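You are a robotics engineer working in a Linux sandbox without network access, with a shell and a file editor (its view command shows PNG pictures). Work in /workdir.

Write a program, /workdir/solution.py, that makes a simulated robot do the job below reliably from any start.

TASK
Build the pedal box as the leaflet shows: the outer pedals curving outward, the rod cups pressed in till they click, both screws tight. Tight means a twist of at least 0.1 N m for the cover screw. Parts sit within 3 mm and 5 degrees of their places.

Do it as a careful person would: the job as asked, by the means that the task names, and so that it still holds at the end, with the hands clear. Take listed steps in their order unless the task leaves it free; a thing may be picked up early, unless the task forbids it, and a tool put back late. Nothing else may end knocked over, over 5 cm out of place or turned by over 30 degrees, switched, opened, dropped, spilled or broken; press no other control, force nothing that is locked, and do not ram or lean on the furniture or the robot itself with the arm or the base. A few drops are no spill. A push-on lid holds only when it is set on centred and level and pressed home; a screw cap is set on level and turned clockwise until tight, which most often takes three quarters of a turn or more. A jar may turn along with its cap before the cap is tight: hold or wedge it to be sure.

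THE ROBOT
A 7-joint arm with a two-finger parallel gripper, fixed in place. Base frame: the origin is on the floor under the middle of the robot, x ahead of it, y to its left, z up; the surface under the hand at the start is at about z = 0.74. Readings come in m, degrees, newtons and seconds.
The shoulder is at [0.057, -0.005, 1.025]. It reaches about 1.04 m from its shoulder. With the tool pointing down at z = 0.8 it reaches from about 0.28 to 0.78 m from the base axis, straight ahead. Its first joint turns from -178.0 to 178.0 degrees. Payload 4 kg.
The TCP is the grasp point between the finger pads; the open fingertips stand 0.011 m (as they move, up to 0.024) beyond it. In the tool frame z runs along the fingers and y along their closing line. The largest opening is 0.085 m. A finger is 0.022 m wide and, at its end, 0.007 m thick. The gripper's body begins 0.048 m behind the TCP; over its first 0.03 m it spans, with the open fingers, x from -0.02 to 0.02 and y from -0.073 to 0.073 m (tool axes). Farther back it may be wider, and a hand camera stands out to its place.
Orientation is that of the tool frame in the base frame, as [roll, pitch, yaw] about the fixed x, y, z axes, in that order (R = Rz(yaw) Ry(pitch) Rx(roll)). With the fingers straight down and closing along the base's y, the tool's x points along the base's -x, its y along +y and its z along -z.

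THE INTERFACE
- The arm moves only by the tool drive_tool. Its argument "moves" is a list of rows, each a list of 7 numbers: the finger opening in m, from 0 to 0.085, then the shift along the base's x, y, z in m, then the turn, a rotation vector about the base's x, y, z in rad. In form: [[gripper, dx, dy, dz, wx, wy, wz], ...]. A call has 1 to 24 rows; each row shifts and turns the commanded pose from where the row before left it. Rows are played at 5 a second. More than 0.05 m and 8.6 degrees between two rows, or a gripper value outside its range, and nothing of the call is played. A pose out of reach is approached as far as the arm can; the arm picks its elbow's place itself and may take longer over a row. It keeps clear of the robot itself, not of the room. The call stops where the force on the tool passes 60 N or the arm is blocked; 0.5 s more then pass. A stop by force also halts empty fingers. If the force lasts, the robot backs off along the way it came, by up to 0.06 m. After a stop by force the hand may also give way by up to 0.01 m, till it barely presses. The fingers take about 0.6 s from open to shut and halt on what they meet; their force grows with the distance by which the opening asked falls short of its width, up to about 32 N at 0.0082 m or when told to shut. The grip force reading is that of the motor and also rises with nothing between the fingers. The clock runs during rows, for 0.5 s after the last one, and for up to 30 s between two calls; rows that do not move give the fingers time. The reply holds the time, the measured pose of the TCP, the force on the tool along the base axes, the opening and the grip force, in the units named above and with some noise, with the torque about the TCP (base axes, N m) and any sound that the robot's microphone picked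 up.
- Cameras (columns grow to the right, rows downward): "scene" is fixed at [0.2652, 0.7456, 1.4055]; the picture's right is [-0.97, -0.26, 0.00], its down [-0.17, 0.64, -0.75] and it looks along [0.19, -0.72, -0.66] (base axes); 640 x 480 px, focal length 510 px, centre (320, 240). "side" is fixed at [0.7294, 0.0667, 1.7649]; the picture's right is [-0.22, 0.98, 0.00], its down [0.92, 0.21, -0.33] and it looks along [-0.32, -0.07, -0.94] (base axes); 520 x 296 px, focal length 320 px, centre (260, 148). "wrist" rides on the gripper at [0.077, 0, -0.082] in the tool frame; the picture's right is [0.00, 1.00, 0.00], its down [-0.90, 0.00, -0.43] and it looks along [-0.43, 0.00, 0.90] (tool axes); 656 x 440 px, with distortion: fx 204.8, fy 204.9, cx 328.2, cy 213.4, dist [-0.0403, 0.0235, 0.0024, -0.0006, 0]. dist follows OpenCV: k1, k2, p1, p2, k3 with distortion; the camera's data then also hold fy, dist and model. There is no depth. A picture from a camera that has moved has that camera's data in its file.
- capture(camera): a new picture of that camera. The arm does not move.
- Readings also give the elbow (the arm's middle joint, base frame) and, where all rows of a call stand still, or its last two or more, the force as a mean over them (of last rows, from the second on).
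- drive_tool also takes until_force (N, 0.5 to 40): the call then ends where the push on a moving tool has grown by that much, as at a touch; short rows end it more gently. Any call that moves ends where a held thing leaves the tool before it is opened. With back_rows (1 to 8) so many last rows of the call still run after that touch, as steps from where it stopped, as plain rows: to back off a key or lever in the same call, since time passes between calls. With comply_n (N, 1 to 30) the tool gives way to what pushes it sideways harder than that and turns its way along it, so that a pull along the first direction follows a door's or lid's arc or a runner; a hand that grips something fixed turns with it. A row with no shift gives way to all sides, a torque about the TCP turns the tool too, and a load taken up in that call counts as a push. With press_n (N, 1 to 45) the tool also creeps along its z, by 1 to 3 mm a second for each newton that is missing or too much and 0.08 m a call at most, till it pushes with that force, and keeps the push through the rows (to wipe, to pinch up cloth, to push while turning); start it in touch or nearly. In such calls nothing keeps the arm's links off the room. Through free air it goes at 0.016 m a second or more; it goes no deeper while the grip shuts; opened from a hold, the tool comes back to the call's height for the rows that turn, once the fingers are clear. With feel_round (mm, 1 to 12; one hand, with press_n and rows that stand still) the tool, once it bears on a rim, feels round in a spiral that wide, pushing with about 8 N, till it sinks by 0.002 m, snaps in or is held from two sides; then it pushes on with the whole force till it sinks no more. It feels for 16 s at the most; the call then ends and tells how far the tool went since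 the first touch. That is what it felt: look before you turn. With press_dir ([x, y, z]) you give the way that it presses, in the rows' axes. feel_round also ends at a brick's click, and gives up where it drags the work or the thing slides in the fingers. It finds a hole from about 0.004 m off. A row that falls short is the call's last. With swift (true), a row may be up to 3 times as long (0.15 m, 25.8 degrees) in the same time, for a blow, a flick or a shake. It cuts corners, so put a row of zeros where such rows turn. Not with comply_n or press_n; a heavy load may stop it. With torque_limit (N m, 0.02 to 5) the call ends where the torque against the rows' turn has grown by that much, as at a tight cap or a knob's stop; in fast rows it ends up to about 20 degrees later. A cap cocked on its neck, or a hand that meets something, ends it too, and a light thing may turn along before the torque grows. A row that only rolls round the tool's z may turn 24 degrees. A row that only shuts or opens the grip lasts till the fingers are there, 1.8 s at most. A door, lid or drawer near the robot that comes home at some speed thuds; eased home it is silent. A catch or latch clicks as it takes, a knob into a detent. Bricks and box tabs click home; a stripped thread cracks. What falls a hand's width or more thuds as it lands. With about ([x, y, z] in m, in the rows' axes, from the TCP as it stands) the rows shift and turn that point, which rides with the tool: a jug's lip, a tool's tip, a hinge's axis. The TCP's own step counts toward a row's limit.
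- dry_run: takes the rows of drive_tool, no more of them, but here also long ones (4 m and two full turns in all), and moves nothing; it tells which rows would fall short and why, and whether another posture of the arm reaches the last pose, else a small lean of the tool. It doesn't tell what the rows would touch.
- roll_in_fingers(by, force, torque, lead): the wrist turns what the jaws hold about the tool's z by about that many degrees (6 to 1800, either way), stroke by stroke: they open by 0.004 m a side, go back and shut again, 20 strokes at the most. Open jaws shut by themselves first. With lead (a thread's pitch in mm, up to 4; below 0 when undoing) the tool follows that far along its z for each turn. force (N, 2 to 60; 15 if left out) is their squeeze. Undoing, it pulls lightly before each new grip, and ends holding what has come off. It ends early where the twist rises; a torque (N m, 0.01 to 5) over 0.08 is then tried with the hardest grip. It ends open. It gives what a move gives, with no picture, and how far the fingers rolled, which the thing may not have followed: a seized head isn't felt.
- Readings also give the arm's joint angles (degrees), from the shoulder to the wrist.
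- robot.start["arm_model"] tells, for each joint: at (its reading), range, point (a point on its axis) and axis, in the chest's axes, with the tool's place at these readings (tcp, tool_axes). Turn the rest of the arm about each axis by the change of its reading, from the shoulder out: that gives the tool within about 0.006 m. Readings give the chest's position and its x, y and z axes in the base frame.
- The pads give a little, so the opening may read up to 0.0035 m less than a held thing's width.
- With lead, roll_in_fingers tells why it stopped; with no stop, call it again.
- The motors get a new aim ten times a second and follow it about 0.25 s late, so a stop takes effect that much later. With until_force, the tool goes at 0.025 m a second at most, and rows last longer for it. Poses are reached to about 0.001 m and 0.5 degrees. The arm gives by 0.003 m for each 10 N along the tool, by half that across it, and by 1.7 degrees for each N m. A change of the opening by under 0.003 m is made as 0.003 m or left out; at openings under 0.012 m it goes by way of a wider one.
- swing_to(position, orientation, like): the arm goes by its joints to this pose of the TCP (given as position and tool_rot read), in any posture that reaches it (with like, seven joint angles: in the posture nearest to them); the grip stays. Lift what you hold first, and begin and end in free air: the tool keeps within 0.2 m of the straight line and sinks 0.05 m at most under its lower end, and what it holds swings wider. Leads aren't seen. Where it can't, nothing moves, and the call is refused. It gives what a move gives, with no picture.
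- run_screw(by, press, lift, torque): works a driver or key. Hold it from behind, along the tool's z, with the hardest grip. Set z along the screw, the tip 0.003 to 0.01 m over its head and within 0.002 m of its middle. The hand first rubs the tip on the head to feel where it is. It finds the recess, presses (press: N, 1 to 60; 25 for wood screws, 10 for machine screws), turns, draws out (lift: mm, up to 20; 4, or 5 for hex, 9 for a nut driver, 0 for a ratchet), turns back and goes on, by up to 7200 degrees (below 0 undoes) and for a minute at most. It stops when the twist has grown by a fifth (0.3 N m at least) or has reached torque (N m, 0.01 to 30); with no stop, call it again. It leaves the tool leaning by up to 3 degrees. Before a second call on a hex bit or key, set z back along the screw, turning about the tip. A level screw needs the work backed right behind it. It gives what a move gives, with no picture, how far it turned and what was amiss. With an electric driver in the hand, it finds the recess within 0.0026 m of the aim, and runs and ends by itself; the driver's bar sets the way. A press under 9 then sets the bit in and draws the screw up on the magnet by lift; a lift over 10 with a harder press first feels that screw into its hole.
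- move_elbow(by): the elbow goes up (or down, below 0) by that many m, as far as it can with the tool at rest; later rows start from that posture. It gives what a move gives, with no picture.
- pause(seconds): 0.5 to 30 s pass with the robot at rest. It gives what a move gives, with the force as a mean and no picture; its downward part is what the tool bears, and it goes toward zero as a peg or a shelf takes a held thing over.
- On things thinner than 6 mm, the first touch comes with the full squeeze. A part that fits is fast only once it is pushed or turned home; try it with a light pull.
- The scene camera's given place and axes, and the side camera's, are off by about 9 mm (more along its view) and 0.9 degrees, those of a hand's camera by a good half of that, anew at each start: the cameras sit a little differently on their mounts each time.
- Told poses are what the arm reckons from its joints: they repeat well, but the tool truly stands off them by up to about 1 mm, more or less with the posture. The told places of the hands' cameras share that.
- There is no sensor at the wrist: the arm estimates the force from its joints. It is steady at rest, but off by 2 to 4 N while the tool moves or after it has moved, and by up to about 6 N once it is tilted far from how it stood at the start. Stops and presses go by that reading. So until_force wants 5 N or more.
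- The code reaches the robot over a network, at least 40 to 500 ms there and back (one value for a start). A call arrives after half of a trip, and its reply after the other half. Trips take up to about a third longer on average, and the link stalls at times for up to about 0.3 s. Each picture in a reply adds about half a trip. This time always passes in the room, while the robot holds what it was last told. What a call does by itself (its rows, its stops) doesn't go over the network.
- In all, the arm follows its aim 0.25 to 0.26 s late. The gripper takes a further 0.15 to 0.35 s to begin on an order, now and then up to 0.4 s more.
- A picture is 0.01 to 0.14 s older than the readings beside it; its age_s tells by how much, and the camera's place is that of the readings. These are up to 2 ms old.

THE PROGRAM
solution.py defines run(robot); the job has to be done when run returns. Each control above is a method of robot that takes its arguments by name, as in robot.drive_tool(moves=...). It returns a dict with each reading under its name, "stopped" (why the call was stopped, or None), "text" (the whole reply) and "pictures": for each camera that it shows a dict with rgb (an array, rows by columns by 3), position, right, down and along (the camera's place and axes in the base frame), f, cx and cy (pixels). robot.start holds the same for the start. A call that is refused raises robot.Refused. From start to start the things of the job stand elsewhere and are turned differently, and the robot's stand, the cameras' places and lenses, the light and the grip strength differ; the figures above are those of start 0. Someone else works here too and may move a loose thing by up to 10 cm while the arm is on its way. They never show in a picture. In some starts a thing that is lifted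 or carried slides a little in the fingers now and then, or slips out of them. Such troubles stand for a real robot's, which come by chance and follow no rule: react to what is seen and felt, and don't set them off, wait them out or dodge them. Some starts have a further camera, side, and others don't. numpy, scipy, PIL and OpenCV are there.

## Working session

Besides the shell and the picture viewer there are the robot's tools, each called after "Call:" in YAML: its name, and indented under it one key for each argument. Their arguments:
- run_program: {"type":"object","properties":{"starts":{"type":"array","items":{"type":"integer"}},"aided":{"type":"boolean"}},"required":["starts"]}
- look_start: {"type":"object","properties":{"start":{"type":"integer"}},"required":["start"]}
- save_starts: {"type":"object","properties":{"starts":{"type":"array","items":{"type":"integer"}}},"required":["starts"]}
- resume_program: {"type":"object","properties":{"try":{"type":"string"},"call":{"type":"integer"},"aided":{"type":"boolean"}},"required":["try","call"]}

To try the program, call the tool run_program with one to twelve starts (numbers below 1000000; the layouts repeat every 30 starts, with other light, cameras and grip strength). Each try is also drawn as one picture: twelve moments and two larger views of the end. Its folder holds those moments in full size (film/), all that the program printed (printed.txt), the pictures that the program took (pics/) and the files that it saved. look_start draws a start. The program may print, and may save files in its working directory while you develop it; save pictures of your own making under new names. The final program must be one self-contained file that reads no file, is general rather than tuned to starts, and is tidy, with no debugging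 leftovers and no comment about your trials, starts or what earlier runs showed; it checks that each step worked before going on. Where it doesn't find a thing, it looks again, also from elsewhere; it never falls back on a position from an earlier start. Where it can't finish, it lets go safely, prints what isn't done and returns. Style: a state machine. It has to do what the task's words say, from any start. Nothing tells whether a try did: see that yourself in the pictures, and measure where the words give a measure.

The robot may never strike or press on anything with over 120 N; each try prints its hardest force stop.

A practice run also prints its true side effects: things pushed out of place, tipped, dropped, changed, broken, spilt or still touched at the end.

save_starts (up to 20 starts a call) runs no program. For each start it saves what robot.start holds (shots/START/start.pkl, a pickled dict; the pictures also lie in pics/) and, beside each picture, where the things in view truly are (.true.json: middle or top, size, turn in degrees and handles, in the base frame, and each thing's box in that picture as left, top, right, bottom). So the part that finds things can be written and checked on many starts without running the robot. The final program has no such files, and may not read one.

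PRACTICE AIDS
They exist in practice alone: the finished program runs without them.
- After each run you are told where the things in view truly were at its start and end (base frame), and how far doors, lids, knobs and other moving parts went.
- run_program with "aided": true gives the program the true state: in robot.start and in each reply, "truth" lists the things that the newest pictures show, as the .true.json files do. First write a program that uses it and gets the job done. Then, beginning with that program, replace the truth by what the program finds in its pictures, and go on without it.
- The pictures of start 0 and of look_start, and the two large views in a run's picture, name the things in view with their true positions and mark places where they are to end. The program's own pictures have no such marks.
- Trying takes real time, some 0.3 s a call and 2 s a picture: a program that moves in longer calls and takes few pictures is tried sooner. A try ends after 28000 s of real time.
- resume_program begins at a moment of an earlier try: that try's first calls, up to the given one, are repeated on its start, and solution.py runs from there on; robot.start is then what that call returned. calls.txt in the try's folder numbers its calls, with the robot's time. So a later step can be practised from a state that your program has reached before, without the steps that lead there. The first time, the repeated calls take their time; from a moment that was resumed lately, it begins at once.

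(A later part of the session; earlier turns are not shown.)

View /workdir/tmp/a.png

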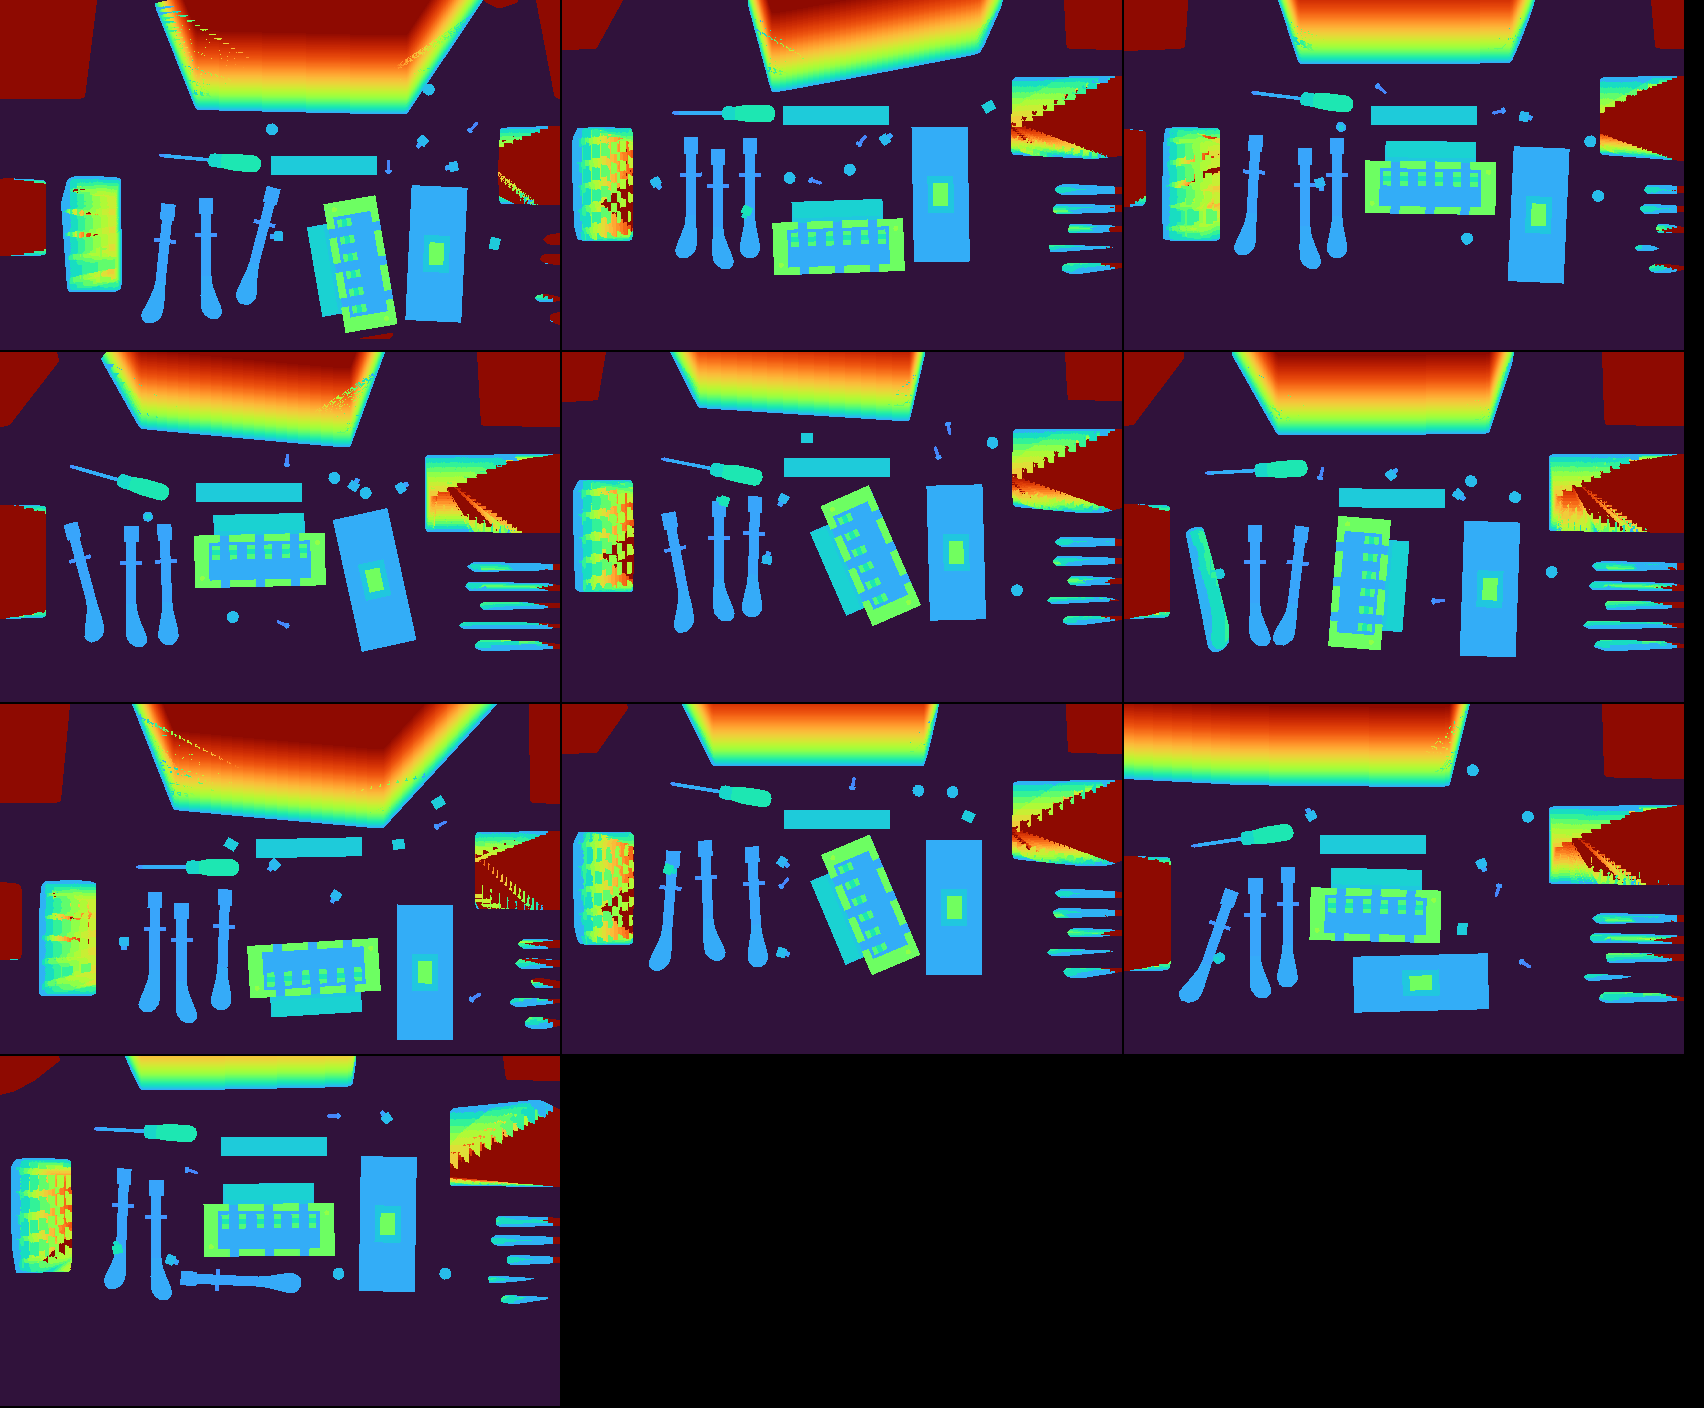

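```bash
cd /workdir; ls; ls dev; wc -l dev/m*_*.py
```

```text
dev
pics
runs
shots
solution.py
start0
tmp
ba0.py
base.py
c1.py
dims.py
e1.py
e10.py
e11.py
e12.py
e13.py
e14.py
e15.py
e16.py
e2.py
e3.py
e4.py
e5.py
e6.py
e7.py
e8.py
e9.py
ex.py
lib.py
m0_base.py
m1_cam.py
m2_shapes.py
m3_fit.py
m4_map.py
m5_world.py
meas.py
mkcal.py
mont.py
old_cal.py
t.py
t2.py
t3.py
  152 dev/m0_base.py
  123 dev/m1_cam.py
  161 dev/m2_shapes.py
  123 dev/m3_fit.py
  149 dev/m4_map.py
  179 dev/m5_world.py
  887 total
```

```bash
cd /workdir; cat dev/m0_base.py dev/m1_cam.py dev/m2_shapes.py
```

```text
import itertools
import math
from functools import cached_property, lru_cache

import cv2
import numpy as np
from scipy import ndimage, optimize
from scipy.spatial import ConvexHull
from scipy.spatial.transform import Rotation

TABLE = 0.74
BENCH = ((0.24, 0.94), (-0.44, 0.68))
X, Y, Z = np.eye(3)


class Trouble(Exception):
    """A step did not come out as it should."""


# ---------------------------------------------------------------- geometry

def unit(v):
    v = np.asarray(v, float)
    return v / np.linalg.norm(v, axis=-1, keepdims=True)


def rot(axis, degrees):
    return Rotation.from_rotvec(unit(axis) * math.radians(degrees)).as_matrix()


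def pose(p=(0, 0, 0), R=np.eye(3)):
    T = np.eye(4)
    T[:3, :3], T[:3, 3] = R, p
    return T


def flat_pose(x, y, yaw, z=TABLE):
    return pose((x, y, z), rot(Z, yaw))


def inv(T):
    return pose(-T[:3, :3].T @ T[:3, 3], T[:3, :3].T)


def apply(T, points):
    return np.asarray(points, float) @ T[:3, :3].T + T[:3, 3]


def shifted(T, by):
    return pose(T[:3, 3] + by, T[:3, :3])


def twist_pose(v):
    """Pose from a shift (first three numbers) and a rotation vector."""
    return pose(v[:3], Rotation.from_rotvec(v[3:]).as_matrix())


def turn_between(A, B):
    """Rotation vector, in base axes, that turns the axes of A into those of B."""
    return Rotation.from_matrix(B[:3, :3] @ A[:3, :3].T).as_rotvec()


def heading(v):
    return math.degrees(math.atan2(v[1], v[0]))


def level(degrees):
    return np.array([math.cos(math.radians(degrees)), math.sin(math.radians(degrees)), 0.0])


def axis_pose(p, yaw, pitch):
    """Pose whose z points along `yaw`, raised by `pitch` from level, and whose y is level."""
    return pose(p, rot(Z, yaw) @ rot(Y, 90 - pitch))


def hand_axes(yaw, lean=0.0):
    """Tool axes that point down, with the camera behind the hand as seen along `yaw`.
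    A positive lean swings the fingertips ahead, which lowers the camera."""
    return rot(Z, yaw) @ rot(Y, -lean) @ np.diag([-1.0, 1.0, -1.0])


# ---------------------------------------------------------------- arm kinematics

class Kinematics:
    """The arm as shoulder, elbow and wrist; good enough to choose among postures."""

    def __init__(self, start):
        model = start["arm_model"]
        points = np.array(model["point"] + [model["tcp"]]) + start["chest position"]
        self.limits = np.array(model["range"], float)
        self.shoulder = np.array([points[0, 0], points[0, 1], points[1, 2]])
        self.upper = np.linalg.norm(points[3] - points[1])
        self.fore = np.linalg.norm(points[5] - points[3])
        self.hand = np.linalg.norm(points[7] - points[5])

    @staticmethod
    def _turns(axis, angles):
        c, s = np.cos(angles), np.sin(angles)
        i, j = (0, 1) if axis == "z" else (2, 0)
        R = np.tile(np.eye(3), (len(angles), 1, 1))
        R[:, i, i], R[:, i, j], R[:, j, i], R[:, j, j] = c, -s, s, c
        return R

    def forward(self, q):
        """Elbows, wrists, TCPs and tool axes for rows of joint angles."""
        q = np.radians(np.atleast_2d(q))
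        R = self._turns("z", q[:, 0]) @ self._turns("y", q[:, 1])
        elbow = self.shoulder + self.upper * R[:, :, 2]
        R = R @ self._turns("z", -q[:, 2]) @ self._turns("y", q[:, 3])
        wrist = elbow + self.fore * R[:, :, 2]
        R = R @ self._turns("z", -q[:, 4]) @ self._turns("y", q[:, 5]) @ self._turns("z", -q[:, 6])
        return elbow, wrist, wrist + self.hand * R[:, :, 2], R * [-1, -1, 1]

    def postures(self, T, swivel=np.radians(np.arange(-70, 71, 10))):
        """Joint angles that reach T, one row for each swivel of the elbow away from straight up."""
        wrist = T[:3, 3] - self.hand * T[:3, 2]
        span = np.linalg.norm(wrist - self.shoulder)
        a, b = self.upper, self.fore
        if not abs(a - b) < span < a + b:
            return None
        along = (wrist - self.shoulder) / span
        up = unit(Z - along * along[2])
        side = np.cross(along, up)
        cos = (a * a + span * span - b * b) / (2 * a * span)
        u = cos * along + math.sqrt(1 - cos * cos) * (np.outer(np.cos(swivel), up) + np.outer(np.sin(swivel), side))
        q = np.zeros((len(swivel), 7))
        q[:, 0], q[:, 1] = np.arctan2(u[:, 1], u[:, 0]), np.arccos(u[:, 2])
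        R = self._turns("z", q[:, 0]) @ self._turns("y", q[:, 1])
        f = np.einsum("nji,nj->ni", R, (along * span - a * u) / b)
        q[:, 2], q[:, 3] = -np.arctan2(f[:, 1], f[:, 0]), np.arccos(f[:, 2].clip(-1, 1))
        R = R @ self._turns("z", -q[:, 2]) @ self._turns("y", q[:, 3])
        M = R.transpose(0, 2, 1) @ (T[:3, :3] * [-1, -1, 1])
        q[:, 4] = -np.arctan2(M[:, 1, 2], M[:, 0, 2])
        q[:, 5] = np.arccos(M[:, 2, 2].clip(-1, 1))
        q[:, 6] = -np.arctan2(M[:, 2, 1], -M[:, 2, 0])
        return np.degrees(q)

    def best(self, *poses):
        """The least strained posture that serves all the poses: (cost, angles at the first), or None."""
        rows = [self.postures(T) for T in poses]
        if any(q is None for q in rows):
            return None
        q = np.array(rows)
        room = np.minimum(q - self.limits[:, 0], self.limits[:, 1] - q)
        room[:, :, 3] = np.minimum(room[:, :, 3], q[:, :, 3] - 12)
        room = np.minimum(room.min(axis=2), q[:, :, 5] - 5).min(axis=0)
        room[np.abs(q - q[0]).max(axis=(0, 2)) > 100] = -1
        swivel = np.linspace(-1, 1, q.shape[1])
        cost = np.where(room > 4, 1.5 * swivel ** 2 + 2 * (np.maximum(0, 25 - room) / 20) ** 2, np.inf)
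        k = int(np.argmin(cost))
        return (float(cost[k]), q[0, k]) if np.isfinite(cost[k]) else None


# ---------------------------------------------------------------- pictures

class Camera:
    """What is known of the hand's camera: its told mount, the error of that, and the table's hue as it sees it."""

    def __init__(self):
        self.mount = None
        self.correction = np.eye(4)
        self.hue = None


class View:
    """A picture of the hand's camera, with where the camera stood and how wide the fingers were."""

    def __init__(self, camera, data, opening):
        self.camera = camera
        self.opening = opening
        self.rgb = np.asarray(data["rgb"], np.uint8)
        self.size = self.rgb.shape[:2]
        self.focal = np.array([data["f"], data.get("fy", data["f"])], float)
        self.centre = np.array([data["cx"], data["cy"]], float) - 0.5
        self.dist = np.array(data.get("dist", np.zeros(5)), float)
        axes = Rotation.from_matrix(np.array([data["right"], data["down"], data["along"]]).T).as_matrix()
        self.told = pose(data["position"], axes)

    @property
    def T(self):
        return self.told @ self.camera.correction

    @property
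    def eye(self):
        return self.T[:3, 3]

    @property
    def tool(self):
        return self.told @ inv(self.camera.mount)

    def project(self, points):
        local = apply(inv(self.T), points)
        depth = np.maximum(local[..., 2], 1e-4)
        x, y = local[..., 0] / depth, local[..., 1] / depth
        k1, k2, p1, p2, k3 = self.dist
        xx, yy = np.minimum(x * x, 3.0), np.minimum(y * y, 3.0)
        xy, r2 = np.clip(x * y, -3.0, 3.0), np.minimum(xx + yy, 4.0)
        radial = 1 + r2 * (k1 + r2 * (k2 + r2 * k3))
        u = x * radial + 2 * p1 * xy + p2 * (r2 + 2 * xx)
        v = y * radial + p1 * (r2 + 2 * yy) + 2 * p2 * xy
        return np.stack([u, v], axis=-1) * self.focal + self.centre

    def bearings(self, pixels):
        """Unit rays through the pixels, in the camera's axes."""
        K = np.array([[self.focal[0], 0, self.centre[0]], [0, self.focal[1], self.centre[1]], [0, 0, 1]])
        flat = cv2.undistortPointsIter(np.asarray(pixels, float).reshape(-1, 1, 2), K, self.dist, None, None,
                                       (cv2.TERM_CRITERIA_COUNT, 20, 0)).reshape(-1, 2)
        return unit(np.c_[flat, np.ones(len(flat))])

    def outline(self, shape, T):
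        """Mask of the pixels that a shape covers."""
        mask = np.zeros(self.size, np.uint8)
        for solid in shape.solids:
            corners = apply(T, solid.corners)
            if apply(inv(self.T), corners)[:, 2].min() > 0.004:
                pixels = np.clip(self.project(corners), -2000, 2000)
                cv2.fillConvexPoly(mask, cv2.convexHull((pixels * 16).round().astype(np.int32)), 1, shift=4)
        return mask

    @cached_property
    def open(self):
        """1 where neither the hand nor the picture's rim is in the way."""
        hand = self.outline(hand_shape(round(self.opening * 1000)), self.tool)
        hand[0] = hand[-self.size[0] // 7:] = hand[:, [0, -1]] = 1
        return 1 - cv2.dilate(hand, cv2.getStructuringElement(cv2.MORPH_ELLIPSE, (9, 9)))

    def bench_colours(self):
        """Colours of the pixels that look toward the bench."""
        pixels = self.project(bench_grid(0.006, TABLE)).reshape(-1, 2)
        colours = sample(self.rgb, pixels)[sample(self.open, pixels) > 0].astype(float)
        return colours[(colours.min(axis=1) > 55) & (colours.max(axis=1) < 250)]

    @cached_property
    def table_colour(self):
        colours = self.bench_colours() / self.camera.hue
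        levels = colours[np.ptp(colours, axis=1) < 0.06 * colours[:, 1], 1]
        return self.camera.hue * (densest(np.log(levels)[:, None], 0.12)[0] if len(levels) > 20 else 140)

    @cached_property
    def tones(self):
        """The picture in multiples of the table's colour."""
        return self.rgb / self.table_colour.astype(np.float32)

    @cached_property
    def hues(self):
        """A mask for each family of colours."""
        r, g, b = cv2.GaussianBlur(self.tones, (0, 0), 0.6).transpose(2, 0, 1) + 0.01
        plain = np.maximum(np.abs(r - g), np.abs(b - g))
        masks = {"table": (plain < 0.075 * g) & (g > 0.58) & (g < 1.25), "black": (g < 0.55) & (plain < 0.12),
                 "red": r > 1.8 * g, "warm": (r > 1.45 * b) & (r > g) & (r < 1.8 * g) & (r > 0.5),
                 "green": (g > 1.2 * r) & (g > b), "steel": (r > 1.065 * b) & (g > 0.5) | (g > 1.5),
                 "lit": (g < 1.25) | (r > 1.45 * b)}
        return {hue: (mask * self.open).astype(np.float32) for hue, mask in masks.items()}


def sample(image, pixels):
    """Values of an image at fractional pixels; zero outside."""
    flat = np.clip(pixels, -9, 9999).reshape(-1, 2).astype(np.float32)
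    if not len(flat):
        return np.zeros(pixels.shape[:-1] + image.shape[2:], image.dtype)
    values = cv2.remap(image, np.resize(flat, (-(-len(flat) // 256), 256, 2)), None, cv2.INTER_LINEAR)
    return values.reshape((-1,) + image.shape[2:])[:len(flat)].reshape(pixels.shape[:-1] + image.shape[2:])


def bench_grid(cell, z):
    """Points over the part of the bench that the arm works on; rows follow x, columns y."""
    xs, ys = (np.arange(low, high, cell) for low, high in BENCH)
    return np.stack(np.meshgrid(xs, ys, [z], indexing="ij"), axis=-1)[:, :, 0]


def densest(logs, width):
    """The most frequent value among rows of logarithms."""
    tries = logs[::max(1, len(logs) // 200)]
    middle = max(tries, key=lambda row: (np.abs(logs - row).max(axis=1) < width).sum())
    return np.exp(logs[np.abs(logs - middle).max(axis=1) < width].mean(axis=0))


# ---------------------------------------------------------------- shapes of the parts and of the hand

# Colours as multiples of the table's colour.
TONES = {"table": (0.85, 0.85, 0.85), "black": (0.35, 0.32, 0.3), "red": (0.8, 0.2, 0.2), "gold": (1.2, 0.92, 0.35),
         "wood": (1.0, 0.82, 0.55), "brown": (0.6, 0.42, 0.3), "green": (0.38, 0.72, 0.55),
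         "lime": (0.6, 0.95, 0.5), "grey": (0.52, 0.48, 0.44), "steel": (0.91, 0.86, 0.78)}
COLOURS = list(TONES)


class Solid:
    """A convex body of one colour, given by its corners in millimetres."""

    def __init__(self, corners, colour):
        corners = np.asarray(corners, float).reshape(-1, 3) / 1000
        hull = ConvexHull(corners)
        self.colour = COLOURS.index(colour)
        self.corners = corners[hull.vertices]
        self.planes = np.unique(hull.equations.round(6), axis=0)
        self.middle = self.corners.mean(axis=0)
        self.radius = np.linalg.norm(self.corners - self.middle, axis=1).max()
        self.triangles = corners[hull.simplices]
        normals = hull.equations[:, :3]
        self.edges = [(*corners[np.intersect1d(hull.simplices[i], hull.simplices[j])], normals[i], normals[j])
                      for i, row in enumerate(hull.neighbors) for j in row
                      if j > i and normals[i] @ normals[j] < 0.9999]


class Shape:
    """A rigid body made of solids."""

    def __init__(self, *solids):
        self.solids = solids
        self.corners = np.concatenate([solid.corners for solid in solids])
        self.middle = (self.corners.min(axis=0) + self.corners.max(axis=0)) / 2
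        self.radius = np.linalg.norm(self.corners - self.middle, axis=1).max()

    @cached_property
    def edge_points(self):
        """Points along the edges: their places, directions, the normals of both faces, and their lengths."""
        rows = []
        for a, b, first, second in (edge for solid in self.solids for edge in solid.edges):
            length = np.linalg.norm(b - a)
            count = math.ceil(length / min(0.003, self.radius / 12))
            rows += [(*(a + (b - a) * (k + 0.5) / count), *unit(b - a), *first, *second, length / count)
                     for k in range(count)]
        return np.split(np.array(rows), [3, 6, 9, 12], axis=1)

    def cloud(self, spacing):
        """Points spread over the surface; `spacing` gives their distance for a place."""
        points = [self.corners]
        for a, b, c in (triangle for solid in self.solids for triangle in solid.triangles):
            step = min(map(spacing, (a, b, c)))
            n = math.ceil(max(np.linalg.norm([b - a, c - a, c - b], axis=1)) / step)
            u, v = np.array([(i, j) for i in range(n + 1) for j in range(n + 1 - i)]).T / n
            spread = a + np.outer(u, b - a) + np.outer(v, c - a)
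            points.append(spread[np.unique(np.floor(spread / step), axis=0, return_index=True)[1]])
        return np.concatenate(points)

    def cast(self, T, eye, rays, depth, colour):
        """Note in `depth` and `colour` where the unit rays from `eye` meet this shape sooner."""
        eye, rays = apply(inv(T), eye), rays @ T[:3, :3]
        for solid in self.solids:
            offset = solid.middle - eye
            near = np.flatnonzero((rays @ offset) ** 2 >= offset @ offset - solid.radius ** 2)
            slope = solid.planes[:, :3] @ rays[near].T + 1e-12
            t = -(solid.planes @ [*eye, 1])[:, None] / slope
            enter = np.where(slope < 0, t, 0).max(axis=0)
            met = (enter < np.where(slope > 0, t, np.inf).min(axis=0)) & (enter < depth[near])
            depth[near[met]], colour[near[met]] = enter[met], solid.colour


def block(xs, ys, zs, colour):
    return Solid([(x, y, z) for x in xs for y in ys for z in zs], colour)


def lathe(profile, colour, x=0.0, y=0.0):
    """A round body about z, from pairs of height and radius."""
    return Solid([(x + r * math.cos(a), y + r * math.sin(a), z)
                  for z, r in profile for a in np.arange(20) * math.pi / 10], colour)


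LANES = (-70, 0, 70)


def box_shape():
    """Origin under the middle of the body; +y points to the green shelf."""
    top = 54.8
    solids = [block((-129.8, 129.8), (-51.7, 51.7), (1, 14.4), "black"), block((-102, 102), (-38.6, 38.6), (14, 14.5), "wood"),
              block((-90, 90), (51.7, 92), (1, 21), "black"), block((-87, 87), (60.8, 91.6), (21, 23.8), "green")]
    for s in (-1, 1):
        solids += [block((s * 102.8, s * 129.8), (-51.7, 51.7), (14, top), "black"),
                   block((s * 102.6, s * 102.8), (-38.8, 38.8), (14, top), "wood"),
                   lathe(((top, 4), (63, 4), (65, 2.8)), "wood", s * 116, s * 33)]
        for xs in ((-102.8, -82.6), (-57.4, -12.6), (12.6, 57.4), (82.6, 102.8)):
            solids += [block(xs, (s * 39, s * 51.7), (14, top), "black"), block(xs, (s * 38.8, s * 39), (14, top), "wood")]
        for x in LANES:
            solids += [block((x + s * 10, x + s * 12.6), (t * 38.8, t * 51.7), (20, 53), "red") for t in (-1, 1)]
            solids += [block((x + s * 10.6, x + s * 23.9), ys, (14.5, z), "brown")
                       for ys, z in (((4.2, 11.5), 48), ((11.5, 23.5), 32), ((23.5, 30.5), 48))]
    return Shape(*solids)


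def pedal_shape(bend):
    """Origin under the pin; +y points to the rear, and the foot curves toward `bend` times +x."""
    def section(y, half, shift):
        return [(bend * shift + s * (half - inset), y, z) for s in (-1, 1) for inset, z in ((2, 0.5), (0, 3.5), (0, 10), (3, 14))]

    foot = [(-83, 9.4, 0), (-100, 10.7, 1), (-120, 14.9, 4.1), (-140, 18.9, 8.4), (-152, 19.3, 11.5), (-160, 15, 13.5), (-166, 7, 15)]
    pin = lathe(((-21, 3), (21, 3)), "steel").corners * 1000
    return Shape(block((-9.1, 9.1), (-83, 42.7), (0.5, 13.2), "gold"), block((-13.3, 13.3), (42.7, 73.2), (0.5, 13.5), "gold"),
                 Solid(pin[:, [2, 1, 0]] + (0, 0, 7), "steel"),
                 *(Solid(section(*a) + section(*b), "gold") for a, b in zip(foot, foot[1:])))


def cover_shape():
    return Shape(block((-134, 134), (-55, 55), (0.3, 14.9), "black"), block((-36, 36), (-25, 25), (14.9, 21), "black"),
                 block((-21.6, 21.6), (-13.8, 13.8), (21, 55.3), "wood"))


def cup_shape():
    """Origin at the shoulder; the stem points to -z."""
    return Shape(lathe(((0, 8), (1, 9), (14.5, 9), (15.5, 8)), "black"), lathe(((-8.5, 3.4), (-7.5, 4.2), (0, 4.2)), "black"))


def screw_shape():
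    """Origin under the head; the shank points to -z."""
    return Shape(lathe(((0, 5.25), (2.5, 5.25), (4.5, 3.2)), "steel"), lathe(((-20, 1.5), (-18, 2.5), (0, 2.5)), "steel"))


def driver_shape():
    """Origin at the tip; +z points to the handle's end."""
    return Shape(lathe(((0, 0.8), (4, 2.6), (13, 2.6)), "black"), lathe(((13, 2.6), (101, 2.6)), "steel"),
                 lathe(((100.5, 7), (103, 11.3), (110, 13), (126, 12.3)), "lime"),
                 lathe(((126, 12.3), (140, 15), (155, 16), (188, 16)), "grey"),
                 lathe(((188, 16), (195, 15), (201, 11), (204, 4)), "lime"))


def fingertip(opening):
    """How far the fingertips stand beyond the TCP."""
    return math.sqrt(0.0575 ** 2 - (opening / 2 - 0.0057) ** 2) - 0.033


@lru_cache(maxsize=None)
def hand_shape(opening_mm):
    face, tip = opening_mm / 2, 1000 * fingertip(opening_mm / 1000)
    elbow = 65 + (opening_mm - 30) * 0.18

    def plate(half, side, outline):
        return Solid([(x, side * y, z) for x in (-half, half) for y, z in outline], "black")

    solids = [block((-20, 20), (-42, 42), (-105, -51), "black"), lathe(((-150, 38), (-100, 38)), "black"),
              lathe(((-310, 47), (-150, 47)), "black"), block((-55, -31), (-16, 16), (-122, -86), "black"),
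              block((65, 100), (-14, 14), (-118, -86), "black"), block((37, 84), (-45, 45), (-172, -148), "black")]
    for side in (-1, 1):
        solids += [plate(11, side, ((face, tip), (face + 7.5, tip), (face + 13.5, tip - 7), (face + 13.5, tip - 38), (face, tip - 38))),
                   plate(14, side, ((face + 2, tip - 38), (face + 13.5, tip - 36), (face + 32, tip - 47), (elbow, -75),
                                    (elbow - 10, -85), (30, -80))),
                   plate(19.5, side, ((face + 1, tip - 46), (face + 13, tip - 46), (22, -64), (6, -60)))]
    return Shape(*solids)
```

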